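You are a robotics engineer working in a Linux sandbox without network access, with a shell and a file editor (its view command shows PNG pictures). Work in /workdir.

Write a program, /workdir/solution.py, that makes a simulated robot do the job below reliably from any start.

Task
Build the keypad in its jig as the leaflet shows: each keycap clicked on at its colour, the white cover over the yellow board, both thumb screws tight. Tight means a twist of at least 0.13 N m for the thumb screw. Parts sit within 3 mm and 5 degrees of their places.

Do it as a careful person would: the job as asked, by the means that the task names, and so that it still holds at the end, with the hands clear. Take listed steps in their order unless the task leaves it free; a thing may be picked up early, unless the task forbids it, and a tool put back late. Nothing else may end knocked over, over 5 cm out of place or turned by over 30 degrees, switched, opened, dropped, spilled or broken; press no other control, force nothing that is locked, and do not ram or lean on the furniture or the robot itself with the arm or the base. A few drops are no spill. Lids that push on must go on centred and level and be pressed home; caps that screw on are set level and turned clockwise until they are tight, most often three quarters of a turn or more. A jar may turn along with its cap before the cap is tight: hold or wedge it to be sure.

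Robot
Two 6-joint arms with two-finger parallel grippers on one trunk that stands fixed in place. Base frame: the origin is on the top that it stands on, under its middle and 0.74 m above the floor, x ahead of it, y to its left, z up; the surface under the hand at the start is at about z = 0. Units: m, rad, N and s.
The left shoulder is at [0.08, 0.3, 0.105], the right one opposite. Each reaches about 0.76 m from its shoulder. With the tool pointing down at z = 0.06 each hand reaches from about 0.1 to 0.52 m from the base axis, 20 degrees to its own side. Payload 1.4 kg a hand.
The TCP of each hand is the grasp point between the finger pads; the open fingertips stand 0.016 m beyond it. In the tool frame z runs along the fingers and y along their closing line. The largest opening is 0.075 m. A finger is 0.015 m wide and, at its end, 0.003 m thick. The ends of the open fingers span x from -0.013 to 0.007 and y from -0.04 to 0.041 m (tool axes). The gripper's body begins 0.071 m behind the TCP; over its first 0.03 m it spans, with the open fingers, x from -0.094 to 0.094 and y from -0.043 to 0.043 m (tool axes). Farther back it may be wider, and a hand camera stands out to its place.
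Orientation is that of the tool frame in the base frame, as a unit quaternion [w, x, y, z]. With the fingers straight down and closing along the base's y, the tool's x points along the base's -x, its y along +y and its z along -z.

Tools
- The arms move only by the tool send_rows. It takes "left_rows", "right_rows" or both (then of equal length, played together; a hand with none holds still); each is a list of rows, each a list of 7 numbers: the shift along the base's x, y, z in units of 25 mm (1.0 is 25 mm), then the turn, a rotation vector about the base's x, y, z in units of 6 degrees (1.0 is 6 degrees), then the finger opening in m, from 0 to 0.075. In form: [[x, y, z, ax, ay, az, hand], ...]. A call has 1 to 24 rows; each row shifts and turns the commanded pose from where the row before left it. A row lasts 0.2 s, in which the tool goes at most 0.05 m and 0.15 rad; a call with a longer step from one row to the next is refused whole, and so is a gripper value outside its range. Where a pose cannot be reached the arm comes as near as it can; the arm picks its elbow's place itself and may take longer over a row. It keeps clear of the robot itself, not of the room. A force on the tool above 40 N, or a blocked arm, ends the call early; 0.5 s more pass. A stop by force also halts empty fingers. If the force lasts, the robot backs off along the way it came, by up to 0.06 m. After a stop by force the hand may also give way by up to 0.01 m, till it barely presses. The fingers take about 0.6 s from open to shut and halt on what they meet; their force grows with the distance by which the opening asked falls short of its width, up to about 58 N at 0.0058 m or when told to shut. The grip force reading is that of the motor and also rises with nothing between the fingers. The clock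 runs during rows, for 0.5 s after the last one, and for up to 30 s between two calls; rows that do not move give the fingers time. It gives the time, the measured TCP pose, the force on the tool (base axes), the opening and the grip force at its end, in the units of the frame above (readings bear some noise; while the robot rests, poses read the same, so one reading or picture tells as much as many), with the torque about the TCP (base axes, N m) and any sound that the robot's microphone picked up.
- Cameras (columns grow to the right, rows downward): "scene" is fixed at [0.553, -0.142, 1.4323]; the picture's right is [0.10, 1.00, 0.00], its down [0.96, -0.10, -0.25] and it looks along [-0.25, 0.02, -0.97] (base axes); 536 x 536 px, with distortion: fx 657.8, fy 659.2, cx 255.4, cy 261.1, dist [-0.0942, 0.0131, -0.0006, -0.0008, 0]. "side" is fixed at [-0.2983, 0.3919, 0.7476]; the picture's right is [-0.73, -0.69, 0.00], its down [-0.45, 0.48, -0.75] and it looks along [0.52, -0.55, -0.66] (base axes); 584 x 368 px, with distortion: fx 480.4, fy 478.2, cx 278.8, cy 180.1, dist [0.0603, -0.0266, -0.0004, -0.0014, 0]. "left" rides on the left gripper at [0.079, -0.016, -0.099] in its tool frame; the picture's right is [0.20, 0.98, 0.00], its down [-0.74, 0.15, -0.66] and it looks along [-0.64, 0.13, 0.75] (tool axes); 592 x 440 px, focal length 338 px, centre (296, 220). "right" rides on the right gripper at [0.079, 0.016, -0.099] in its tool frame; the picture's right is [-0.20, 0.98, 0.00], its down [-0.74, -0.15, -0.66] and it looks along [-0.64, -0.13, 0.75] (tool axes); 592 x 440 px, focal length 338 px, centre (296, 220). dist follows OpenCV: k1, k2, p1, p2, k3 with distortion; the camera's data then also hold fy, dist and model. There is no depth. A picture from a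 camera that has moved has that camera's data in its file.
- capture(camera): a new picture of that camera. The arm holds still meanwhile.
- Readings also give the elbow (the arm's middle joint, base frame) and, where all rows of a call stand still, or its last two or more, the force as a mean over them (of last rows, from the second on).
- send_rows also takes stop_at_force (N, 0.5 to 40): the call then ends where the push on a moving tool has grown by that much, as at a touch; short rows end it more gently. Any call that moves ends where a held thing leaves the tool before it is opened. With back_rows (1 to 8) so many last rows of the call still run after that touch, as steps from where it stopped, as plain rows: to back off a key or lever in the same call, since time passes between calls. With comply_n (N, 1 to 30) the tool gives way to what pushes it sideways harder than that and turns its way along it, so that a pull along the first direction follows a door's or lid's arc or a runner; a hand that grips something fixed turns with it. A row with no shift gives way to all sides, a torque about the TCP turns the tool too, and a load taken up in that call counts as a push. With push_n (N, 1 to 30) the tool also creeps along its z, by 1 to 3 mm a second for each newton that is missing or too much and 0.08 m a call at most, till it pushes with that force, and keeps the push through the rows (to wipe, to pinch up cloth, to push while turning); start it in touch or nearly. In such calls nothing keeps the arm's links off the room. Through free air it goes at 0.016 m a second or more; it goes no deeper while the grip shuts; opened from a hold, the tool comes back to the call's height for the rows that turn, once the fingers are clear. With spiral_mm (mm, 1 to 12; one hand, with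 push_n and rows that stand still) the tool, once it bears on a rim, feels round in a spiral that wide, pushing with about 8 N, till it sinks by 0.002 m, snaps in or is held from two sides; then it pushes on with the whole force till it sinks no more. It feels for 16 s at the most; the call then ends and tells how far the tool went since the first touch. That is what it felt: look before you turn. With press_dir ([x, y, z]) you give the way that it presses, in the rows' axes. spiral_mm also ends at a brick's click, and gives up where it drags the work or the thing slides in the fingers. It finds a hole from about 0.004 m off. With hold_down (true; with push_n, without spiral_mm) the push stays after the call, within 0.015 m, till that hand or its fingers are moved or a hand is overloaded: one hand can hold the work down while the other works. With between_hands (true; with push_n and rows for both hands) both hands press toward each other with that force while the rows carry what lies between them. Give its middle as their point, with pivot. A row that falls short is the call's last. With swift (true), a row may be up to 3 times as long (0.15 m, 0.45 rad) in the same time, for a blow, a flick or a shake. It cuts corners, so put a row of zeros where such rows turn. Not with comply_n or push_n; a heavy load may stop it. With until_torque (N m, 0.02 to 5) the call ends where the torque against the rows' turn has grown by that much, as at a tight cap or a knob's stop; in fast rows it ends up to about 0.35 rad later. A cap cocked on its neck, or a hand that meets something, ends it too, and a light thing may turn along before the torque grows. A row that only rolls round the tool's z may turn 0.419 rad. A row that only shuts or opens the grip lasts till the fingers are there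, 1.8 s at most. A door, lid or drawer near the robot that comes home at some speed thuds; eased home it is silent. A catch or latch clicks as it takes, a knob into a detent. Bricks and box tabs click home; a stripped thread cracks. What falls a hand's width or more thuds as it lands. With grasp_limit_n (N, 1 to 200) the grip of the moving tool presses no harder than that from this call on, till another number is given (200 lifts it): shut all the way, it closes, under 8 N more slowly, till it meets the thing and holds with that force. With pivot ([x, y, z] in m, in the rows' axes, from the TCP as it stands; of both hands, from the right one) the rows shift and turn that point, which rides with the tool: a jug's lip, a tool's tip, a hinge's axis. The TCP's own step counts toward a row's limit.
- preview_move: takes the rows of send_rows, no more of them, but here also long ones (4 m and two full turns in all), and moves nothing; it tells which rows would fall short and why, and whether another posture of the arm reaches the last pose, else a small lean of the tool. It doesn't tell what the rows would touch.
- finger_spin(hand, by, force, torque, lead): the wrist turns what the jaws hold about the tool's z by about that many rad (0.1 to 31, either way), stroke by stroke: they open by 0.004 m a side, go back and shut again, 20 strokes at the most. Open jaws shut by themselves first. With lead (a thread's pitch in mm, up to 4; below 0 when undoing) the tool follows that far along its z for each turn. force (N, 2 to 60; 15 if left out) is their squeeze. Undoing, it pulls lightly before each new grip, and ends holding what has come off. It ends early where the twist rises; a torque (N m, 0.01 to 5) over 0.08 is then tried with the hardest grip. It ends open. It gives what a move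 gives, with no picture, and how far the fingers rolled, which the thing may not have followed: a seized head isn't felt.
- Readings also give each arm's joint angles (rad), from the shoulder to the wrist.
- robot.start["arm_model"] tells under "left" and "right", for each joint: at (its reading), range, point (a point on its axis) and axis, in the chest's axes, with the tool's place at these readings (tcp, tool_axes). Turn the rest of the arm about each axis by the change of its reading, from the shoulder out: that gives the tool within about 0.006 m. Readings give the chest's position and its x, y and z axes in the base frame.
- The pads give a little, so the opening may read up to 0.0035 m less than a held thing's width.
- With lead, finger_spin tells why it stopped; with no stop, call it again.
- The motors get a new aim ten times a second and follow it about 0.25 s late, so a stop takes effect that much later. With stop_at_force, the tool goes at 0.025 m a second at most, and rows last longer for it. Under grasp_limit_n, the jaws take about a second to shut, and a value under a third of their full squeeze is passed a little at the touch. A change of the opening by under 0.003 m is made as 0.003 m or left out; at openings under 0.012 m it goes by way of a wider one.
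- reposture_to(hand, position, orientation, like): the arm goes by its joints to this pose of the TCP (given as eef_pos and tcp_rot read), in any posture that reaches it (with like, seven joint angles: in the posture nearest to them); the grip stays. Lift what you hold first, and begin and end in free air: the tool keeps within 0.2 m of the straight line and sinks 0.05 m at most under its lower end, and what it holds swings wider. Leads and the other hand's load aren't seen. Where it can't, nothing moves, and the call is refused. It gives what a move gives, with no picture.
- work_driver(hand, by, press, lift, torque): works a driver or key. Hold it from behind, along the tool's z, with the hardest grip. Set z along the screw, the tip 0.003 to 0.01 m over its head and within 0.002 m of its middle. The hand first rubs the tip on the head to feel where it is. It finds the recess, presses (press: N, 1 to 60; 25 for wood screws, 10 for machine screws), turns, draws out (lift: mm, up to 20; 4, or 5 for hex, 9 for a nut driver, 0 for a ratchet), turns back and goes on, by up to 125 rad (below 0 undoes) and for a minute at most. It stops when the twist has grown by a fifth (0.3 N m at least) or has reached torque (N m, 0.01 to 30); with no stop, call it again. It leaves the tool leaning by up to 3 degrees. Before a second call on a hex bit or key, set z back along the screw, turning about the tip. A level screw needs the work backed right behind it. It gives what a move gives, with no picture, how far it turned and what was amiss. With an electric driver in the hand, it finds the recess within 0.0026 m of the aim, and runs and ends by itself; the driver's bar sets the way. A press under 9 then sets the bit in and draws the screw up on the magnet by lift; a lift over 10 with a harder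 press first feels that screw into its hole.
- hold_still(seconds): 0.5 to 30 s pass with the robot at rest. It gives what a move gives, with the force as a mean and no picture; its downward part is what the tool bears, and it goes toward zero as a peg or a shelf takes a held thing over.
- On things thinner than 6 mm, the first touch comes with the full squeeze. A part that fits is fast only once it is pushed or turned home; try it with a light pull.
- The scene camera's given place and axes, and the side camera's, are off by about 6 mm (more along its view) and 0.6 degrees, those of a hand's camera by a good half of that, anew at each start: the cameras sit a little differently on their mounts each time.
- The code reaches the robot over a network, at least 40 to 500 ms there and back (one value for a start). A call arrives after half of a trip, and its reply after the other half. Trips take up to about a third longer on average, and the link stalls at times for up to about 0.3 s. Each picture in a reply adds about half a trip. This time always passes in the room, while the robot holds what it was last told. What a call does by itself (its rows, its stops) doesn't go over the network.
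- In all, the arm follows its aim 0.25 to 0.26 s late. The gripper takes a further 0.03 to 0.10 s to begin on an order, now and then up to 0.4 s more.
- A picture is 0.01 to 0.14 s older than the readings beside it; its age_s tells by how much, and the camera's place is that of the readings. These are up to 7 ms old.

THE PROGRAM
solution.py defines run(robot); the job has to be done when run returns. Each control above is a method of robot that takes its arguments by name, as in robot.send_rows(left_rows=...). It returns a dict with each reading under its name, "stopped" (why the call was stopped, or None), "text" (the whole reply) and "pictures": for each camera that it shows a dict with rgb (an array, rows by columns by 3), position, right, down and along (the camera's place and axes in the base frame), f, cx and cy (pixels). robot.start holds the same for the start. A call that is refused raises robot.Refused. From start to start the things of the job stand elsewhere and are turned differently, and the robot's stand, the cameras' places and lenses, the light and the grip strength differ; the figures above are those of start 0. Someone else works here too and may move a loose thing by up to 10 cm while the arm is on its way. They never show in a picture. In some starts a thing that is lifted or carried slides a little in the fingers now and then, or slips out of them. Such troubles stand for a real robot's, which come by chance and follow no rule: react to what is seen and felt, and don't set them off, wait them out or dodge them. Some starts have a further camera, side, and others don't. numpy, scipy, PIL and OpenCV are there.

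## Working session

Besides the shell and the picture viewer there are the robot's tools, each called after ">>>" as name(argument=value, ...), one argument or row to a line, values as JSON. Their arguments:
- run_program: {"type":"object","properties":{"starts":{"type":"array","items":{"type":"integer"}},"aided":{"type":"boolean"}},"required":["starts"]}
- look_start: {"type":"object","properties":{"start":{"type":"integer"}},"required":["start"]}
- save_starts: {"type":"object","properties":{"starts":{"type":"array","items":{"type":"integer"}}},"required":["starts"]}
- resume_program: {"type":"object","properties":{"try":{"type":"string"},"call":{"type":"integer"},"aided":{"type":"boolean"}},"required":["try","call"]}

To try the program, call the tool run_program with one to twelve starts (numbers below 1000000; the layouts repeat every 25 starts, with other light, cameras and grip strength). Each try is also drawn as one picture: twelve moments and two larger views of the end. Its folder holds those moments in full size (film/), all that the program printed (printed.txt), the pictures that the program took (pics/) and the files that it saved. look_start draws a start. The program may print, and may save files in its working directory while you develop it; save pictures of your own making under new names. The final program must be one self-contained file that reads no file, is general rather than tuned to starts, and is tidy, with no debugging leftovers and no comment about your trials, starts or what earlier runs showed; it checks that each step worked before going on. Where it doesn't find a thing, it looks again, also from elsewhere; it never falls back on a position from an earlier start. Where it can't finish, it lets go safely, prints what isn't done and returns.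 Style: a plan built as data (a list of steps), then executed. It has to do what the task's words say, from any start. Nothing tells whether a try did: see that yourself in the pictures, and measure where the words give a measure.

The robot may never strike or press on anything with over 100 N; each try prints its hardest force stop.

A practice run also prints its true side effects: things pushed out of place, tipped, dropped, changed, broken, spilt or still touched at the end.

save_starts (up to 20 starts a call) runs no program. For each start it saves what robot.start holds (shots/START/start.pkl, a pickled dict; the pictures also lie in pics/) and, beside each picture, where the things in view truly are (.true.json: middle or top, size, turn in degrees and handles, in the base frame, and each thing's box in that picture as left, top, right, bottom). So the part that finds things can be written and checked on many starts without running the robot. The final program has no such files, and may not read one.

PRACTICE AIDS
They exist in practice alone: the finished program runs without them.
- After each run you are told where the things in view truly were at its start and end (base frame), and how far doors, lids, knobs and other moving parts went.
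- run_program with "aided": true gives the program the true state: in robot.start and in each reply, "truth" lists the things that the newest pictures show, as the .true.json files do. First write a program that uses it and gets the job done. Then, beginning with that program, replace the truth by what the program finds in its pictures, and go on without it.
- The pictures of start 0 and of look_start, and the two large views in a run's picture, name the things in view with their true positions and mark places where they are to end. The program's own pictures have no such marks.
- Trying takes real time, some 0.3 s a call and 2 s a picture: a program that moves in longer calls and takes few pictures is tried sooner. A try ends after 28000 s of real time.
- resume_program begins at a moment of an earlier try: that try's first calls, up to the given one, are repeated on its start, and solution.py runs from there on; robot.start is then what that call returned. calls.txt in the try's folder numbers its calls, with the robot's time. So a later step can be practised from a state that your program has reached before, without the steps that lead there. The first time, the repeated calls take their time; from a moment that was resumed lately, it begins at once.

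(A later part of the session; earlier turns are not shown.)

```bash
cd /workdir; cat src/72_search.py
```

```text
# ---------------------------------------------------------------- finding things on the table

CELL = 0.003
CELLS = np.stack(np.meshgrid(np.arange(-0.48, 0.75, CELL), np.arange(-0.81, 0.81, CELL), indexing="ij"), -1)
WOOD = tone(np.array(COLOURS["wood"]))
CLEAR, FAINT = 0.75, 0.55  # Shares of a thing's edges that show it beyond doubt, and just well enough to go and see.


def closeness(hues, hue, width):
    return np.exp(-0.5 * (norm(hues - hue, axis=-1) / width) ** 2)


def table_hue(world, views):
    """The commonest warm hue that one camera shows just in front of the robot."""
    points, hues = np.mgrid[0.08:0.4:0.01, -0.4:0.4:0.01, 0:1].reshape(3, -1).T, []
    for view in views:
        pixels = view.pixels(apply(inverse(world.camera(view)), points))
        hues.append(tone(view.sample(pixels))[view.shows(pixels), 1:])
    hues, hue = np.vstack(hues), WOOD[1:]
    for width in (0.12, 0.08, 0.06, 0.04, 0.03, 0.02, 0.02):
        hue = np.average(hues, 0, closeness(hues, hue, width) + 1e-12)
    return hue


def contrast(view):
    """The picture's tones, less those of the bare table nearby."""
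    tones = view.tones()
    few, near = tones[::4, ::4], np.r_[0, view.eye.hue]
    for _ in range(3):
        bare = (closeness(few[..., 1:], near[..., 1:], 0.03) * view.free[::4, ::4] + 1e-9)[..., None]
        usual = np.r_[(few[..., :1] * bare).sum() / bare.sum(), view.eye.hue]
        near = (cv2.GaussianBlur(few * bare, (0, 0), 9) + 0.02 * usual) / (cv2.GaussianBlur(bare, (0, 0), 9)[..., None] + 0.02)
    return np.float32(tones - cv2.resize(near, tones.shape[1::-1]))


def slide(image, kernel):
    return cv2.filter2D(image, -1, kernel, borderType=cv2.BORDER_CONSTANT)


def detail(image):
    return image - cv2.GaussianBlur(image, (0, 0), 2.0, borderType=cv2.BORDER_CONSTANT)


def spun(image, degrees):
    return cv2.warpAffine(image, cv2.getRotationMatrix2D(((len(image) - 1) / 2,) * 2, degrees, 1), image.shape[:2])


def peaks(scores, cells, most, apart):
    """The best places in score maps, given as (degrees, map), as (score, pose)."""
    best, angle = np.zeros(cells.shape[:2], np.float32), np.zeros(cells.shape[:2])
    for degrees, score in scores:
        angle[score > best] = np.radians(degrees)
        best = np.maximum(best, score)
    for _ in range(most):
        cell = np.unravel_index(best.argmax(), best.shape)
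        yield float(best[cell]), flat(*cells[cell], angle[cell])
        best[norm(cells - cells[cell], axis=-1) < apart] = 0


def template(shape, palette, step, rim):
    """The contrast that the shape shows from above, and the cells that it and a rim of table cover."""
    size = step * int((shape.span + rim) / CELL / step + 1)
    steps = np.arange(-size, size + 1) * CELL
    points = np.stack(np.meshgrid(steps, steps, [0.0], indexing="ij"), -1).reshape(-1, 3)
    material = shape.cast(100 * UP, unit(points - 100 * UP))[1].reshape(len(steps), -1)
    tones = np.float32((tone(palette[material]) - WOOD) * (material >= 0)[..., None])
    around = np.float32(cv2.distanceTransform(np.uint8(material < 0), cv2.DIST_L2, 3) * CELL <= rim)
    return cv2.GaussianBlur(tones, (0, 0), 0.7 * step)[::step, ::step].copy(), around[::step, ::step].copy()


class Overhead:
    """What some views show on a level plane, cell by cell, and where any of them sees the bare table."""

    def __init__(self, world, views, level, allowed=True):
        points = np.dstack([CELLS, np.full(CELLS.shape[:2], level)]).astype(np.float32)
        total, self.bare = np.zeros(CELLS.shape[:2] + (7,), np.float32), np.zeros(CELLS.shape[:2], np.float32)
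        for view in views:
            camera = world.camera(view)
            seen = apply(inverse(camera).astype(np.float32), points)
            pixels, far = view.pixels(seen).astype(np.float32), norm(seen, axis=-1)
            shown = view.shows(pixels) & (seen[..., 2] > 0) & (camera[2, 3] > 0.3 * far)
            for leaflet in world.of(LEAFLET):
                into = inverse(leaflet.T) @ camera
                shown[shown] = LEAFLET.shape.cast(into[:3, 3], unit(seen[shown]) @ into[:3, :3].T)[1] < 0
            values, far = cv2.remap(contrast(view), pixels, None, cv2.INTER_LINEAR)[shown], far[shown, None]
            total[shown] += np.c_[values, values ** 2, far ** 0] * (view.focal[0] / 1000) ** 2 * camera[2, 3] ** 3 / far ** 5
            self.bare[shown] = np.maximum(self.bare[shown], closeness(values[:, 1:], 0, 0.035))
        self.allowed = allowed & np.ones(self.bare.shape, bool)
        self.layers = total / (total[..., 6:] + 0.02) * self.allowed[..., None]
        for x, y, length, width in FEET:
            self.layers[(abs(CELLS - (x, y)) < (length / 2, width / 2)).all(-1)] = 0

    def table(self):
        """The corners of the table top, as far as it is seen."""
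        solid = cv2.morphologyEx(np.uint8(self.bare > 0.5), cv2.MORPH_OPEN, np.ones((7, 7)))
        _, patches = cv2.connectedComponents(cv2.dilate(solid, np.ones((11, 11))))
        cells = CELLS[(patches == np.bincount(patches[solid > 0]).argmax()) & (solid > 0)]
        return cells[ConvexHull(cells).vertices]

    def leaflet(self, jig):
        """Where, near the jig, the leaflet's front foot best follows an edge of the bare table, as (score, pose)."""
        x, y = np.meshgrid(*[np.arange(-42, 43) * 2 * CELL] * 2, indexing="ij")
        inside, front = (abs(x) < 0.21) & (abs(y) < 0.0965), (abs(x) < 0.228) & (abs(y + 0.085) < 0.03)
        kernel = np.float32(sum(weight * part / part.sum() for weight, part in
                                ((1, front & ~inside), (-0.7, front & inside), (-0.5, inside))))
        beside = abs((CELLS - jig.T[:2, 3]) @ jig.T[:2, :2])
        bare, near = cv2.pyrDown(np.maximum(self.bare, (beside < (0.155, 0.055)).all(-1))), norm(beside[::2, ::2], axis=-1) < 0.36
        scores = ((degrees, slide(bare, spun(kernel, degrees)) * near) for degrees in range(0, 360, 2))
        return next(peaks(scores, CELLS[::2, ::2], 1, 0.0))

    def places(self, kind):
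        """Where it looks most like this kind of thing, as (likeness, pose)."""
        layers, step = (self.layers, 1) if kind.round else (cv2.pyrDown(self.layers), 2)
        looks = [template(kind.shape, palette, step, 0.006 if kind.round else 0.012) for palette in kind.shape.palettes]
        if kind is BOARD:  # Glare comes and goes on it; its fine pattern stays.
            pattern, looks = detail(layers[..., :3]), [(detail(tones), around) for tones, around in looks]
            layers = np.dstack([pattern, pattern ** 2, layers[..., 6]])
        care = np.float32([0.1 if len(looks) > 1 else 1, 1, 1])
        allowed = self.allowed & (cv2.blur(self.bare, (19, 19) if kind.round else (61, 61)) > (0.42 if kind.round else 0.15))

        def score(degrees, tones, around):
            expected = spun(tones, degrees)
            power = expected ** 2 @ care
            return degrees, 2 * sum(slide(layers[..., c], expected[..., c] * care[c]) for c in range(3)) / (
                slide(layers[..., 3:6] @ care, spun(around, degrees)) + slide(layers[..., 6], 0.7 * power)
                + 0.3 * power.sum()) * allowed[::step, ::step]

        scores = (score(degrees, *look) for degrees in range(0, 1 if kind.round else 360, 5) for look in looks)
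        return peaks(scores, CELLS[::step, ::step], 8 if kind.round else 6, max(0.02, 0.25 * kind.shape.radius))


def footprints(things, rim=0.0):
    """The cells that these things cover, with a rim."""
    cells = np.zeros(CELLS.shape[:2], np.uint8)
    for thing in things:
        outline = cv2.convexHull(np.int32((apply(thing.T, thing.kind.shape.corners)[:, :2] - CELLS[0, 0])[:, ::-1] / CELL))
        cv2.fillConvexPoly(cells, outline, 1)
        cv2.polylines(cells, [outline], True, 1, 1 + int(2 * rim / CELL))
    return cells > 0


def surface(world, places):
    """The height, at these places, of what another thing could lie on."""
    eye, heights = 100 * UP, np.zeros(len(places))
    rays = unit(np.c_[places, heights] - eye)
    for thing in world.things:
        if thing.fitted or not (thing.holder or thing.kind.round or thing.kind is LEAFLET):
            into = inverse(thing.T)
            heights = np.maximum(heights, 100 + rays[:, 2] * thing.kind.shape.cast(apply(into, eye), rays @ into[:3, :3].T)[0])
    return heights


def resting(world, kind, T):
    """The pose in which a long thing comes to rest on what lies under it at the level pose T."""
    half = kind.shape.corners.max(0)
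    grid = np.mgrid[-half[0]:half[0]:81j, -half[1]:half[1]:19j, 0:1].reshape(3, -1).T
    grid[:, 2] = surface(world, apply(T, grid)[:, :2])
    *normal, offset = max((plane for plane in ConvexHull(np.vstack([grid, -UP])).equations if plane[2] > 0.1),
                          key=lambda plane: plane[3] / plane[2])
    return T @ pose(-UP * offset / normal[2], turn(np.cross(UP, normal)))


def strays(world, views, kind, allowed):
    """Where on the jig the views show a round thing's colour in place of what is known, as (clearness, pose)."""
    on = footprints(world.of(JIG), 0.006)
    heights, total = np.zeros(on.shape, np.float32), np.zeros(on.shape + (2,), np.float32)
    heights[on] = surface(world, CELLS[on])
    heights = cv2.dilate(heights, cv2.getStructuringElement(cv2.MORPH_ELLIPSE, (5, 5)))
    points, colour = np.c_[CELLS[on], heights[on] + kind.width / 2], tone(0.8 * PALETTES[0, kind.shape.materials[0]])
    for view in views:
        seen = apply(inverse(world.camera(view)), points)
        pixels, far = view.pixels(seen), norm(seen, axis=1)
        depth, expected = render(view, world.scene(view), unit(seen), np.vstack([PALETTES, 0.5 * PALETTES[:1]]))
        shown = view.shows(pixels) & (seen[:, 2] > 0) & (depth > far - 0.008)
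        if shown.sum() > 200:
            tones = tone(view.sample(pixels))
            tones -= np.median((tones - expected[0])[shown], 0)
            odds = np.clip((norm(tones - expected, axis=2).min(0) - norm(tones - colour, axis=1) - 0.06) / 0.2, -0.5, 1)
            total[on] += np.c_[odds, far ** 0] * (shown * (view.focal[0] / far / 1000) ** 2)[:, None]
    total = cv2.GaussianBlur(total, (0, 0), 1.2)
    for score, T in peaks([(0, (on & allowed) * total[..., 0] / (total[..., 1] + 1))], CELLS, 4, 0.015):
        yield score, shifted(T, UP * heights.flat[norm(CELLS - T[:2, 3], axis=-1).argmin()])


def best_views(world, views, thing):
    """The views that show some of the thing, those that show it whole and large first."""
    def merit(view):
        points = apply(inverse(world.camera(view)) @ thing.T, thing.kind.shape.points[::5])
        share = (view.shows(view.pixels(points)) & (points[:, 2] > 0)).mean()
        return share ** 2 * np.sqrt(view.focal[0] / norm(points.mean(0))) * (share > 0.1)

    merits = {view: merit(view) for view in views}
    return sorted((view for view in views if merits[view] > 0), key=merits.get, reverse=True)


def evidence(world, views, thing):
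    """How well the best views bear out that the thing is where it is believed to be; small things need a hand's camera."""
    views = [view for view in views if view.joints is not None or not thing.kind.round]
    fits = (world.observe(view, thing, least=np.inf) for view in best_views(world, views, thing))
    scores = sorted(islice((found.score for found in fits if found.sought >= 12), 3), reverse=True)[:2]
    return float(np.mean(scores)) * (1.0 if len(scores) > 1 else 0.9) if scores else 0.0


def gland_evidence(world, views, T):
    """How much the spot where a case at T has its cable gland differs from the table on both sides of it."""
    spots = np.array([(x, y + side, 0.008) for side in (0, -0.013, 0.013) for x in (0.126, 0.129, 0.132) for y in (-0.002, 0, 0.002)])
    total, weights = 0.04, 0.5
    for view in views:
        points = apply(inverse(world.camera(view)) @ T, spots)
        pixels = view.pixels(points)
        clear = (view.shows(pixels) & (points[:, 2] > 0) & np.isinf(render(view, world.scene(view), unit(points))[0])).reshape(3, -1)
        tones = tone(view.sample(pixels)).reshape(3, -1, 3)
        gaps = [norm((tones[0, clear[0]] - np.median(tones[n, clear[n]], 0)) * (0.3, 1, 1), axis=1).sum() for n in (1, 2) if clear[n].any()]
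        if gaps:
            sharpness = (view.focal[0] / norm(points[0]) / 1000) ** 2
            total, weights = total + sharpness * min(gaps), weights + sharpness * clear[0].sum()
    return total / weights


def standing(world, kind, T, fallen=False):
    """The poses that a thing found at about the level pose T may have."""
    if not kind.round:
        poses = [shifted(T, UP * RAISED * (kind is BOARD))] * (kind is BOARD or not fallen)
        poses += [resting(world, kind, T)] if fallen else []
        return [T @ flat(0, 0, yaw) for T in poses for yaw in ((0, np.pi) if kind in (JIG, BOARD, COVER) else (0,))]
    holes = [block.T @ flat(0.022 * end, 0, 0, 0.004) for block in world.of(BLOCK) * (kind is SCREW) for end in ENDS]
    holes = [hole for hole in holes if norm(hole[:2, 3] - T[:2, 3]) < 0.016]
    if not fallen:
        return holes or [T]
    heights = surface(world, T[:2, 3] + 0.004 * SLABS[:9, :2]).round(3)
    ways = [np.eye(4), kind.tipped(np.pi)] + [spin @ kind.tipped(np.pi / 2) for spin in SPINS[::2]]
    return holes + [flat(*T[:2, 3], 0, z) @ way for z in {heights.min(), heights.max()} for way in ways]


def socket_shows(world, views, T):
    """Whether a keycap that stands on end at T is dark in the middle of its upper face."""
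    top, shades = flat(*T[:2, 3], 0, apply(T, UP * 0.008)[2] + 0.008), []
    for view in views:
        pixels = view.pixels(apply(inverse(world.camera(view)) @ top, np.vstack([SLABS[:9] * (r, r, 0) for r in (0.001, 0.005)])))
        if view.shows(pixels).all():
            middle, rim = view.sample(pixels).sum(1).reshape(2, -1)
            shades.append(middle.min() / np.median(rim))
    return bool(shades) and np.median(shades) < 0.65


def identify(world, views, thing):
    """Find from close views how a round thing stands or lies; tells how well they bear that out."""
    kind, trials = thing.kind, []
    for T in standing(world, kind, flat(*thing.middle[:2]), fallen=True):
        for across, turning in ((4, 10), (1.5, 5), (0.5, 2)):
            rough = doubt(across, 0.2, 0.05, 0.01 if abs(T[2, 2]) > 0.9 else turning)
            world.relocate(thing, T, rough)
            fits = [world.observe(view, thing, least=np.inf) for view in views]
            steps = [difference(world.camera(view) @ found.T, T) for view, found in zip(views, fits)]
            T = nudged(T, np.average(steps, 0, [found.score ** 4 + 1e-9 for found in fits]) * (1, 1, 0, 0, 0, 1))
        scores = [found.score for found in fits if found.sought] or [0.0]
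        trials.append((sum(found.sought * (found.score - 0.7) for found in fits), np.mean(scores), T, rough))
    _, proof, T, rough = max(trials, key=lambda trial: trial[0] if trial[1] else -np.inf)
    if kind is not SCREW and abs(T[2, 2]) > 0.9 and socket_shows(world, views, T) == upright(T):
        T = T @ kind.tipped(np.pi)
    world.relocate(thing, T, rough)
    return proof


def occupied(world, kind, T):
    """Whether a known thing is where one of this kind seems to be."""
    def margin(other):
        return 0.004 + 0.002 * kind.round + 0.006 * other.round + 0.012 * (other is LEAFLET)

    return any(within(apply(thing.T, thing.kind.shape.corners)[:, :2], T[:3, 3]) > -margin(thing.kind)
               for thing in world.things if not thing.holder and (kind, thing.kind) not in ((SCREW, BLOCK), (BOARD, REST)))


def candidates(world, views, kinds, allowed, fallen):
    """Places where things of these kinds may be, as (likeness, kind, level pose)."""
    free = allowed & ~footprints(thing for thing in world.things if not thing.holder and thing.kind is not REST)
    for level in {kind.level for kind in kinds} | ({0.008} if fallen and kinds else set()):
        overhead = Overhead(world, views, level, free)
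        for kind in (kind for kind in kinds if level == kind.level or fallen and level == 0.008):
            yield from ((score, kind, T) for score, T in overhead.places(kind) if score > 0.25 - 0.1 * fallen)
    for kind in (kind for kind in kinds if fallen and kind.round):
        yield from ((score, kind, T) for score, T in strays(world, views, kind, allowed) if score > 0.03)
    yield from ((0.8, SCREW, block.T @ flat(0.022 * end, 0)) for block in world.of(BLOCK) for end in ENDS)


def search(world, views, wanted, allowed, fallen=False, least=FAINT):
    """Add to the world those of the wanted kinds, one for each mention, that the views show in the allowed cells.

    Things that have fallen may have toppled or lie askew on others. Gives the kinds that are still wanted."""
    wanted, likely, doubtful = list(wanted), list(candidates(world, views, set(wanted), allowed, fallen)), []
    for queue, needed in ((likely, CLEAR), (doubtful, least)):
        for score, kind, T in sorted(queue, key=lambda candidate: -candidate[0]):
            if kind not in wanted or (kind.round or not fallen) and not T[2, 3] and occupied(world, kind, T):
                continue
            if kind.round:
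                rough = doubt(4, 0.2, 0.05, 0.01 + 8 * fallen)
            else:
                rough = doubt(7, 5, 5, 4) if fallen else doubt(20 if kind is JIG else 7, 0.2, 0.05, 4)
            poses, thing, tried = standing(world, kind, T, fallen), world.add(kind, T, rough), []
            for thing.T in poses:
                tried.append((evidence(world, views, thing), thing.T))
            proof, thing.T = max(tried, key=lambda trial: trial[0])
            if proof < needed:
                world.forget(thing)
                doubtful += [(proof, kind, T)] * (queue is likely and proof >= least)
                continue
            wanted.remove(kind)
            for view in best_views(world, views, thing):
                world.observe(view, thing)
            for height in (0, RAISED)[:1 + (kind is BOARD)] * (fallen and not kind.round):
                if abs(thing.T[2, 3] - height) < 0.0015 and tilt(thing.T) < 0.025:
                    world.relocate(thing, flat(*thing.T[:2, 3], heading(thing.T), height), doubt(1.5, 0.2, 0.05, 1))
    return wanted


def within(corners, points):
    """How far points lie inside the convex outline of these corners."""
    planes = ConvexHull(corners).equations
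    return -(points[..., :2] @ planes[:, :2].T + planes[:, 2]).max(-1)
```

```bash
cd /workdir; cat src/80_job.py | head -300
```

```text
# ---------------------------------------------------------------- the job

SLIP = np.r_[0.001, 0.0003, 0.0003, np.radians([0.3, 1.0, 0.3])]
NARROW, LOOSE, TOUCH = 0.004, 0.034, 8
BESIDE = (0, 0.008)
PARTS = [CASE, BOARD, COVER, SCREW, SCREW] + [CAPS[colour] for colour, _, _ in KEYS]
RINGS = [(0.2, 0.15, 0.0), (0.22, 0.1, 0.25), (0.14, 0.15, -0.6), (0.3, 0.15, 0.0)]
SWINGS = (-115, -82, -56, -28, 0, 25, 50, 85)
PECKS = np.array([(0, 0), (0, 0), (1, 0), (-1, 0), (0, 1), (0, -1), (0, 0), (2, 0), (-2, 0), (1, 1.5), (-1, -1.5),
                  (1, -1.5), (-1, 1.5)]) * MM


@dataclass
class Site:
    """Where a part goes on its base, how far above that it sticks if it misses the way in, and the push that seats it."""
    base: Kind
    at: np.ndarray
    ledge: float = 0.0
    force: float = TOUCH
    clicks: bool = False


def lookout(arm, swing, radius=0.19, height=0.15, pitch=0.0):
    """Joint readings for looking at the table from about that height; the swing, in degrees, counts outward."""
    for z in height - np.arange(4) * 0.01:
        joints = joints_for(arm.side, pose_of(arm.side, (np.radians(swing) * SIDES[arm.side], radius, z, np.pi + pitch, 0, 0)))
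        if arm.slack(joints) > 0.045:
            break
    return joints


def misfit(thing, T):
    """How far the thing's ends are from where pose T puts them: across, and up."""
    ends = [(0.0 if thing.kind.round else 0.09 * end, 0, 0) for end in ENDS]
    offsets = apply(thing.place, ends) - apply(T, ends)
    return norm(offsets[:, :2], axis=1).max(), offsets[:, 2].max()


class Job:
    def __init__(self, robot):
        self.robot = robot
        self.arms = [Arm(robot, side) for side in SIDES]
        self.overview = FixedCamera(robot, "scene", self.arms)
        self.world = World([*self.arms, self.overview])
        self.views, self.table, self.bare, self.misses, self.lost = [], None, False, [], {}
        self.unsure = None  # A place where things may not be as believed.
        self.bulk = np.vstack([apply(T, BULK[n].corners)[:, :2] for arm in self.arms
                               for n, T in enumerate(arm.frames(arm.joints)) if n in BULK] + [(-0.25, -0.3), (-0.25, 0.3)])

    def place(self, site):
        return self.world.of(site.base)[0].T @ site.at

    # ------------------------------------------------ getting about

    def room(self, arm):
        """Beyond the table's edge there may be a wall, except behind the robot and where it stood at the start."""
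        return Room(self.world, arm, self.other(arm), np.vstack([self.table, self.bulk]))

    def other(self, arm):
        return self.arms[arm is self.arms[0]]

    def travel(self, arm, joints, then=()):
        """Go to these joint readings by a clear way, if the robot can also go on to the readings in then."""
        self.park(self.other(arm))
        load = [load_points(arm.held.kind, arm.held.grip), arm.held] if arm.held else []
        stops = self.room(arm).route(arm.joints, joints, max(arm.opening, arm.width), *load)
        if not stops or not arm.accepts([*stops, *then]):
            arm.refused += then
            raise Refusal(f"the {arm.side} arm has no clear way")
        arm.away = True
        for stop in stops:
            arm.go(stop)

    def park(self, arm):
        if arm.away:
            self.travel(arm, arm.parked)
            arm.away = False

    def approach(self, arm, kind, T):
        """Go to above tool pose T."""
        self.travel(arm, arm.joints_at(above(kind, T)), [arm.joints_at(T)])

    # ------------------------------------------------ looking

    def calibrate(self):
        """Find where the hands' cameras truly sit."""
        pictures = self.robot.start["pictures"]
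        self.views = [self.overview.view_of(pictures["scene"])]
        for arm in self.arms:
            picture, swing = pictures[arm.side], np.degrees(arm.joints[0]) * SIDES[arm.side]
            for inward in (0, 15, 30, 45, None):
                if arm.calibrate(picture):
                    break
                if inward is None:
                    raise Trouble(f"the {arm.side} camera does not show the fingers")
                arm.opening = OPEN
                arm.go(lookout(arm, swing - inward))
                picture = self.robot.capture(camera=arm.side)["pictures"][arm.side]
            self.views.append(arm.view_of(picture))
        return True

    def survey(self):
        """Look over the table with both hands, choose where they park, and find the jig and the leaflet."""
        world, views = self.world, self.views
        for arm in self.arms:
            arm.opening = NARROW
            arm.go(lookout(arm, np.degrees(arm.joints[0]) * SIDES[arm.side]))
        for arm in self.arms:
            for swing, radius in ((-82, 0.21), (-58, 0.19), (-30, 0.19), (0, 0.19)):
                arm.go(lookout(arm, swing, radius))
                views.append(arm.capture())
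            arm.parked = arm.joints
        for eye in (*self.arms, self.overview):
            eye.hue = table_hue(world, [view for view in views if view.eye is eye])
        self.table = Overhead(world, views, 0).table()
        for arm in self.arms:
            for swing in range(10, 60, 10):
                if self.room(arm).gaps(lookout(arm, swing), 0.03).min() < 0.012:
                    break
                arm.parked = lookout(arm, swing)
            arm.go(arm.parked)
            views.append(arm.capture())
        views.append(self.overview.capture())
        self.table = Overhead(world, views, 0).table()
        if search(world, views, [JIG], within(self.table, CELLS) > 0.02):
            raise Trouble("the jig is not to be seen")
        overhead = Overhead(world, views, 0)
        self.table = overhead.table()
        world.add(LEAFLET, overhead.leaflet(world.of(JIG)[0])[1], doubt(5, 0.2, 0.05, 1))
        return True

    def find_parts(self):
        if not self.take_stock(self.views):
            self.seek(self.views, fallen=False)
        self.views = []
        return True

    def missing(self):
        return list((Counter(PARTS) - Counter(thing.kind for thing in self.world.things)).elements())

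    def take_stock(self, views, fallen=False, least=FAINT):
        """Find the missing parts in these views, and the free table; tells whether all parts are accounted for."""
        world, known = self.world, list(self.world.things)
        misses = sum(norm(CELLS - place, axis=-1) < 0.015 for place in self.misses)
        reach = np.min([norm(CELLS - shoulder(side)[:2], axis=-1) for side in SIDES], 0)
        allowed = (within(self.table, CELLS) > 0.012) & (misses < 2) & (reach < 0.66)
        block = [BLOCK] * (SCREW in self.missing() and not world.of(BLOCK))
        search(world, views, [kind for kind in self.missing() if not kind.round] + block, allowed, fallen, least)
        unseen = search(world, views, [kind for kind in self.missing() if kind.round], allowed, fallen, least)
        for kind in unseen * (least < FAINT):
            clearness, T = next(strays(world, views, kind, allowed))
            if clearness > 0.15:
                world.add(kind, T, doubt(1, 1, 0.05, 0.01))
        for thing in (thing for thing in world.things[:] if thing not in known):
            thing.vague = fallen and thing.kind.round
            if thing.kind is CASE:
                self.orient(thing, views)
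            under = [rest for rest in world.of(REST) if norm(rest.T[:2, 3] - thing.T[:2, 3]) < 0.04]
            if thing.kind is BOARD and abs(thing.T[2, 3] - RAISED) < 0.001 and tilt(thing.T) < 0.01 and not under:
                for rest in world.of(REST):
                    world.forget(rest)
                world.add(REST, flat(*thing.T[:2, 3], heading(thing.T)), doubt(1, 0.2, 0.05, 1))
        self.bare |= (Overhead(world, views, 0).bare > 0.6) | footprints(world.things, 0.02)
        return not self.missing()

    def orient(self, case, views):
        """Tell at which end the case has its cable gland: by the views, and by how it lay before it was lost."""
        views, before = best_views(self.world, views, case), self.lost.pop(CASE, np.zeros((4, 4)))[:3, 0]
        case.T = max(case.T, case.T @ flat(0, 0, np.pi),
                     key=lambda T: gland_evidence(self.world, views, T) + 0.05 * before @ T[:3, 0])

    def glance(self, arm, joints):
        """A list with the view from these joint readings, or an empty one if the arm can't get there."""
        if arm.slack(joints) > 0.04 and self.room(arm).gaps(joints, max(arm.opening, 0.03)).min() > 0.008:
            with suppress(Refusal):
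                self.travel(arm, joints)
                return [arm.capture()]
        return []

    def circle(self, place, height):
        """Views of a place from up to three sides, with the tool that high over it."""
        views = []
        for arm in sorted(self.arms, key=lambda arm: norm(place - shoulder(arm.side)[:2])):
            arm.opening = 0.0 if arm.held else NARROW if height > 0.08 else LOOSE
            facing = flat(*place, np.arctan2(*(place - shoulder(arm.side)[:2])[::-1]), height)
            for roll in np.radians([105, 0, -105, -55, 55]):
                poses = (facing @ pose(rotation=turn((0, -lean, 0)) @ DOWN) @ flat(0, 0, roll) for lean in LEANS)
                views += next(filter(None, (self.glance(arm, arm.joints_at(T)) for T in poses)), [])
                if len(views) == 3:
                    return views
        return views

    def sweep(self, ring, swings=SWINGS):
        """Views from all round the arms' feet, and from above."""
        views = []
        for arm in self.arms:
            arm.opening = 0.0 if arm.held else NARROW
            for swing in swings:
                views += self.glance(arm, lookout(arm, swing, *ring))
            self.park(arm)
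        return views + [self.overview.capture()]

    def rounds(self, fallen):
        """Lists of views from more and more places, each with how well a part has to show by then."""
        if self.unsure is not None:
            yield self.circle(self.unsure, 0.125), CLEAR
        if fallen:
            yield self.sweep(RINGS[0], SWINGS[1:-1]), CLEAR
            jig = self.world.of(JIG)[0].T
            yield [view for end in ENDS for view in self.circle(apply(jig, (0.08 * end, 0, 0))[:2], 0.11)], FAINT
        for ring in RINGS[1:]:
            yield self.sweep(ring), FAINT - 0.03 * (fallen and ring is RINGS[-1])

    def seek(self, views=(), fallen=True):
        """Look over the table again until all loose things are accounted for."""
        world, views = self.world, list(views)
        for more, least in self.rounds(fallen):
            views += more
            bare, place = Overhead(world, views, 0).bare > 0.6, self.unsure
            for thing in [thing for thing in world.things if thing.kind in (*PARTS, BLOCK) and not (thing.fitted or thing.holder)]:
                near = place is None or norm(thing.middle[:2] - place) < 0.18
                if thing.stray or near and bare[footprints([thing])].mean() > 0.4 and evidence(world, views, thing) < 0.5:
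                    self.lose(thing)
            self.unsure = None
            if self.take_stock(views, fallen, least):
                break

    def inspect(self, thing):
        """Look at a thing from several sides, to tell how it stands or lies."""
        world, kind, middle = self.world, thing.kind, thing.middle
        views, thing.vague = self.circle(middle[:2], middle[2] + (0.057 if kind.round else 0.12)), False
        if kind is CASE:
            self.orient(thing, views)
        proof = identify(world, views, thing) if views and kind.round else 1.0
        if proof < CLEAR and surface(world, middle[None, :2])[0] > 0:
            thing.stray = True
            clearness, T = next(strays(world, views, kind, norm(CELLS - middle[:2], axis=-1) < 0.012))
            if clearness > 0.2:
                return self.take_as_stray(thing, apply(T, UP * kind.width / 2))
        if proof < 0.6:
            self.miss(thing)
        thing.stray = False

    def take_as_stray(self, thing, middle):
        """Have a round thing gripped by its middle, however it lies, and brought to where it can be seen to."""
        self.world.relocate(thing, pose(middle - UP * (thing.kind.waist + 0.002)), doubt(1, 1, 0.05, 0.01))
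        thing.stray = True

    def look(self, arm):
        """Correct the beliefs about the held thing and those near the hand by a new picture; tells which were seen."""
        world, view, seen = self.world, arm.capture(), []
        if arm.held and not arm.held.stray and any(world.observe_held(view, arm.held, SLIP * more, least).score >= least
                            for more, least in ((1, 0.5), (4, 0.75), (10, 0.75))[:3 - arm.held.kind.round]):
            seen.append(arm.held)
        for thing in sorted(world.things, key=lambda thing: -thing.kind.shape.radius):
            near = norm(thing.T[:3, 3] - arm.T[:3, 3]) < 0.12 + thing.kind.shape.radius
            plain = thing.kind not in (LEAFLET, REST) and not (thing.stray or thing.fitted and thing.kind in CAPS.values())
            if near and plain and not thing.holder and world.observe(view, thing).score > 0.5:
                seen.append(thing)
        return seen

    def lose(self, thing):
        self.unsure, self.lost[thing.kind] = thing.middle[:2], thing.place
        self.world.forget(thing)

    def miss(self, thing, reason="is not where it was"):
        self.misses.append(thing.middle[:2])
        self.lose(thing)
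        raise Trouble(f"the {thing.kind.name} {reason}")

    # ------------------------------------------------ handling

    def pick(self, thing, grasp):
        arm, kind, hold, bite = grasp.room.arm, thing.kind, grasp.hold, grasp.bite
        thing.T, thing.bite = grasp.T @ inverse(hold), bite  # A round thing's frame is spun to suit the hold.
        roomy = grasp.room.gaps(arm.joints_at(grasp.T), max(bite.openings), without=thing).min() > 0.005
        arm.opening = opening = max(bite.openings) if roomy else min(bite.openings)
        self.approach(arm, kind, grasp.T)
        arm.refused.append(arm.joints_at(grasp.T))  # Unless this hold works, the next try takes another.
        for _ in range(2):
            self.world.loosen(thing, doubt(1.5, 0, 0, 0.7 if not kind.round else 3 * (abs(thing.T[2, 2]) < 0.9)))
            if thing not in self.look(arm) and not thing.stray:
                self.miss(thing)
            if norm(difference(above(kind, thing.T @ hold), arm.T)[:2]) < 0.004:
                break
            arm.move(above(kind, thing.T @ hold))
        T = thing.T @ hold
        if not arm.accepts([arm.joints_at(T)]):
            raise Refusal(f"the {arm.side} arm can't get down to the {kind.name}")
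        if arm.lower(above(kind, T), T, TOUCH, 0.12) and arm.T[2, 3] > T[2, 3] + 0.003:
            self.unsure = T[:2, 3]
            raise Trouble(f"the fingers met something on the way to the {kind.name}")
        if arm.settle(T) > 0.0045:
            raise Refusal(f"the {arm.side} arm does not get down to the {kind.name}")
        if bite is not kind.bites[0]:  # A shallow bite takes all the depth that there is.
            arm.lower(T, shifted(T, -0.003 * thing.T[:3, 2]), TOUCH, 0.1)
        arm.grip(0.0)
        if not arm.grips(thing):
```

```bash
cd /workdir; cat src/80_job.py | tail -n +301; cat src/90_run.py
```

```text
            arm.grip(opening)
            if thing.stray:
                self.miss(thing)
            thing.vague = kind.round
            raise Trouble(f"the fingers missed the {kind.name}")
        arm.refused.pop()
        thing.holder, arm.held, thing.grip = arm, thing, inverse(arm.T) @ thing.T
        thing.grip[1, 3] = 0
        arm.move(above(kind, arm.T), 0.2)
        if thing not in self.look(arm) and not kind.round:
            arm.lower(arm.T, shifted(T, -0.005 * UP), TOUCH, 0.08)
            self.let_go(arm)
            raise Trouble(f"the {kind.name} is not seen in the fingers")

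    def put(self, thing, site, grasp):
        """Bring the held thing down on the site, feeling for the way in until it is seated, and let go."""
        arm, kind = thing.holder, thing.kind
        spin = inverse(self.place(site)) @ grasp.T @ thing.grip
        lead_in = site.ledge + 0.003

        def over(height, aside=(0, 0)):
            T = self.place(site) @ spin @ inverse(thing.grip)
            return shifted(T, UP * height + aside[0] * np.cross(T[:3, 1], UP) + aside[1] * T[:3, 1])

        def press(aside, force):
            if not arm.lower(over(lead_in, aside), over(-0.004 - force / 1500, aside), force, 0.03):
                arm.relax()

        self.approach(arm, kind, grasp.T)
        self.look(arm)
        arm.heard = ""
        if kind is SCREW and site.ledge:  # Its depth is all that tells that it is in, so first touch down beside the hole.
            arm.move(over(lead_in, BESIDE), 0.2)
            press(BESIDE, TOUCH)
            self.feel(thing, site, site.ledge)
        for n, aside in enumerate(PECKS):
            for _ in range(3 * bool(site.ledge)):
                arm.move(over(lead_in), 0.2)
                self.world.loosen(self.world.of(site.base)[0], doubt(0.1, 0, 0, 0.03) * (site.base is not JIG))
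                self.look(arm)
                if misfit(thing, self.place(site))[0] < 0.002:
                    break
            if not site.ledge:
                arm.move(over(0.008), 0.2)
            press(aside, site.force + 8 * (site.clicks and n > 0))
            if self.seated(thing, site):
                return self.let_go(arm)
            if kind.round:
                self.feel(thing, site, 0.0015)
        thing.vague = True
        raise Trouble(f"the {kind.name} does not go home")

    def seated(self, thing, site):
        """Whether the held thing has gone home."""
        if not thing.kind.round:
            self.look(thing.holder)
        height = misfit(thing, self.place(site))[1]
        if not site.ledge and height > 0.01:
            self.unsure = thing.middle[:2]
            raise Trouble(f"something lies where the {thing.kind.name} was to be set down")
        return "snap" in thing.holder.heard if site.clicks else not site.ledge or height < site.ledge / 2.5

    def feel(self, thing, site, lowest):
        """The held thing bears on the site, between that height and the ledge: correct its grip, most along the line of sight."""
        arm, height = thing.holder, misfit(thing, self.place(site))[1]
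        up, sight = arm.T[2, :3], unit(apply(thing.grip, UP * thing.kind.level) - arm.mount[:3, 3])
        way = 0.05 * up + sight * (sight @ up)
        thing.grip = shifted(thing.grip, way / (way @ up) * np.clip(np.clip(height, lowest, site.ledge) - height, -0.005, 0.005))

    def let_go(self, arm):
        thing, place = arm.held, arm.held.place
        thing.holder = arm.held = None
        arm.grip(min(max(min(thing.bite.openings), arm.width + 0.006), OPEN))
        thing.vague |= not upright(place)
        self.world.relocate(thing, flat(*place[:2, 3], heading(place), place[2, 3]) if upright(place) else place,
                            doubt(1, 1, 0.3, 0.01 if thing.kind.round else 0.5))
        arm.move(above(thing.kind, arm.T), 0.2)

    def rest(self, thing, T):
        """Take it that the thing lies at the height of pose T."""
        self.world.relocate(thing, flat(*thing.T[:2, 3], heading(thing.T), T[2, 3]),
                            doubt(0.7, 0.2, 0.05, 0.01 if thing.kind.round else 0.3))

    def set_down(self, thing, place, grasp):
        self.put(thing, Site(JIG, inverse(self.world.of(JIG)[0].T) @ place), grasp)
        if upright(thing.T):
            self.rest(thing, place)
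        thing.vague, thing.stray = thing.vague or thing.stray or thing.kind is SCREW, False

    def fit(self, kind, site):
        """Do the next leg in bringing a loose part of this kind to its site; tells whether it is seated there."""
        world = self.world
        if self.unsure is not None or all(thing.fitted for thing in world.of(kind)):
            self.seek()
        goal, loose = self.place(site), [thing for thing in world.of(kind) if not thing.fitted]
        if not loose:
            raise Trouble(f"no {kind.name} is to be seen")
        thing = min(loose, key=lambda thing: (not thing.holder, norm(thing.T[:3, 3] - goal[:3, 3])))
        if thing.vague and not thing.holder:
            self.inspect(thing)
        leg = plan_move([self.room(arm) for arm in self.arms], thing, goal, lambda: free_spots(world, thing, self.table, self.bare))
        if not leg:
            for arm in self.arms:
                arm.refused.clear()
            thing.vague = False
            if kind.round and not (thing.holder or thing.stray or upright(thing.T)):
                self.take_as_stray(thing, thing.middle)
            elif not thing.holder:
                self.miss(thing, "is out of reach")
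            raise Trouble(f"there is no way to bring the {kind.name} to its place")
        take, place, put = leg
        arm = take.room.arm
        if not thing.holder:
            self.pick(thing, take)
        elif place is not goal:
            self.set_down(thing, place, put)
        elif kind.round:
            self.put(thing, site, put)
            world.relocate(thing, self.place(site), doubt(1, 0.5, 0.05, 0.01))
            thing.fitted = True
        else:
            self.put(thing, site, put)
            self.look(arm)
            if max(misfit(thing, self.place(site))) < 0.0025:
                self.rest(thing, self.place(site))
                thing.fitted = True
        return thing.fitted

    def stroke_range(self, screw, T):
        """The arm, and the poses of its tool, for the longest clear clockwise stroke on the screw at T."""
        strokes = []
        for room in map(self.room, self.arms):
            poses = T @ SPINS @ next(holds(SCREW))[2]
            rolls = joints_for(room.arm.side, poses)[:, 5]
            run = []
            for n in np.argsort(rolls):
                cost = room.cost(screw, poses[n], LOOSE) if -1.3 < rolls[n] < 1.45 else np.inf
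                run = (run + [(cost, poses[n])])[-11:] if cost < 6 else []
                if len(run) > 2:
                    strokes.append((np.mean([cost for cost, _ in run]) + 30 / len(run), room.arm, [T for _, T in run]))
        if not strokes:
            raise Trouble("there is no room to turn the thumb screw")
        return min(strokes, key=lambda stroke: stroke[0])[1:]

    def tighten(self, kind, site):
        """Turn the screw at this site, stroke by stroke, until two strokes running end at the full twist."""
        goal = self.place(site)
        screw = next((thing for thing in self.world.of(kind) if thing.fitted and misfit(thing, goal)[0] < 0.01), None)
        if not screw:
            self.fit(kind, site)
            return False
        arm, poses = self.stroke_range(screw, shifted(goal, -0.0015 * UP))
        angle = min((len(poses) - 1) * 2 * np.pi / len(SPINS), 2.55)
        arm.opening = LOOSE
        self.approach(arm, kind, poses[0])
        self.look(arm)
        T = arm.centred(shifted(poses[0], (screw.T - goal)[:3, 3] * (1, 1, 0) + (self.place(site) - goal)[2, 3] * UP), angle)
        if arm.lower(above(kind, T), T, TOUCH, 0.12) and arm.T[2, 3] > T[2, 3] + 0.003:
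            raise Trouble("the fingers met something on the way to the thumb screw")
        ends = ["", ""]
        while not all("twist" in end for end in ends[-2:]):
            if len(ends) * angle > 70:
                raise Trouble("the thumb screw does not get tight")
            arm.move(T, 1.0)
            arm.settle(T)
            ends.append(arm.spin(angle))
            screw.turned += angle * (not ends[-1])
            if all("hold nothing" in end for end in ends[-2:]):
                self.lose(screw)
                raise Trouble("the thumb screw is not in its hole")
        arm.grip(LOOSE)
        arm.move(above(kind, arm.T))
        if screw.turned < 12:
            raise Trouble("the thumb screw binds before it is down")
        return True

    def clear(self):
        for arm in self.arms:
            self.park(arm)
        return True

    # ------------------------------------------------ when things go wrong

    def recover(self):
        """Note what has been dropped, and lift the hands out of the work."""
        for arm in self.arms:
            if arm.held and not arm.grips(arm.held):
                self.lose(arm.held)
                arm.held = None
            height = arm.T[2, 3]
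            if arm.away and height < 0.08:
                with suppress(Trouble, self.robot.Refused):
                    arm.go(self.room(arm).raised(arm.joints, min(height + 0.035, 0.085)), 0.2, True)

    def give_up(self):
        """Set down what is held on the nearest free spot, and take the hands away."""
        for arm in self.arms:
            with suppress(Trouble, self.robot.Refused):
                thing = arm.held
                spots = free_spots(self.world, thing, self.table, self.bare)[0] if thing else []
                for spot in sorted(spots, key=lambda spot: norm(spot[:2, 3] - arm.T[:2, 3]))[:300]:
                    found = grasps([Grasp(self.room(arm), 0.0, thing.bite, inverse(thing.grip))], thing, spot)
                    if found:
                        self.set_down(thing, spot, found[0])
                        break
            with suppress(Trouble, self.robot.Refused):
                self.park(arm)

    def carry_out(self, skill, arguments):
        """Work at one step until its skill finds it done; tells whether it came to that."""
        patience = 120
        while patience > 0:
            try:
                if skill(self, *arguments):
                    return True
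                patience -= 3
            except (Trouble, self.robot.Refused) as trouble:
                print("Trouble:", trouble)
                self.recover()
                patience -= 2 if isinstance(trouble, Refusal) else 14
        return False


# Each step: what it is, the skill that does it, and the skill's arguments.
HOLES = {name: Site(COVER, flat(x, 0, 0, 0.0165), 0.0065) for name, x in (("first", -0.106), ("second", 0.106))}
PLAN = [
    ("check the cameras", Job.calibrate, ()),
    ("find the jig", Job.survey, ()),
    ("find the parts", Job.find_parts, ()),
    ("set the case into the jig", Job.fit, (CASE, Site(JIG, flat(0, 0, 0, 0.008), 0.008, 14))),
    ("set the board onto its pins", Job.fit, (BOARD, Site(CASE, flat(0, 0, 0, 0.018), 0.0055, 9))),
    *((f"click on a {colour} keycap", Job.fit, (CAPS[colour], Site(BOARD, flat(x * MM, y * MM, 0, 0.0056), 0.0048, 18, True)))
      for colour, x, y in KEYS),
    ("put on the cover", Job.fit, (COVER, Site(CASE, flat(0, 0, 0, 0.012), 0.0066, 10))),
    *((f"put in the {name} thumb screw", Job.fit, (SCREW, site)) for name, site in HOLES.items()),
    *((f"tighten the {name} thumb screw", Job.tighten, (SCREW, site)) for name, site in HOLES.items()),
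    ("take the hands away", Job.clear, ()),
]


def run(robot):
    job = Job(robot)
    for n, (name, skill, arguments) in enumerate(PLAN):
        if not job.carry_out(skill, arguments):
            job.give_up()
            print("Not done:", "; ".join(step[0] for step in PLAN[n:]))
            return
    print("The keypad is built.")
```

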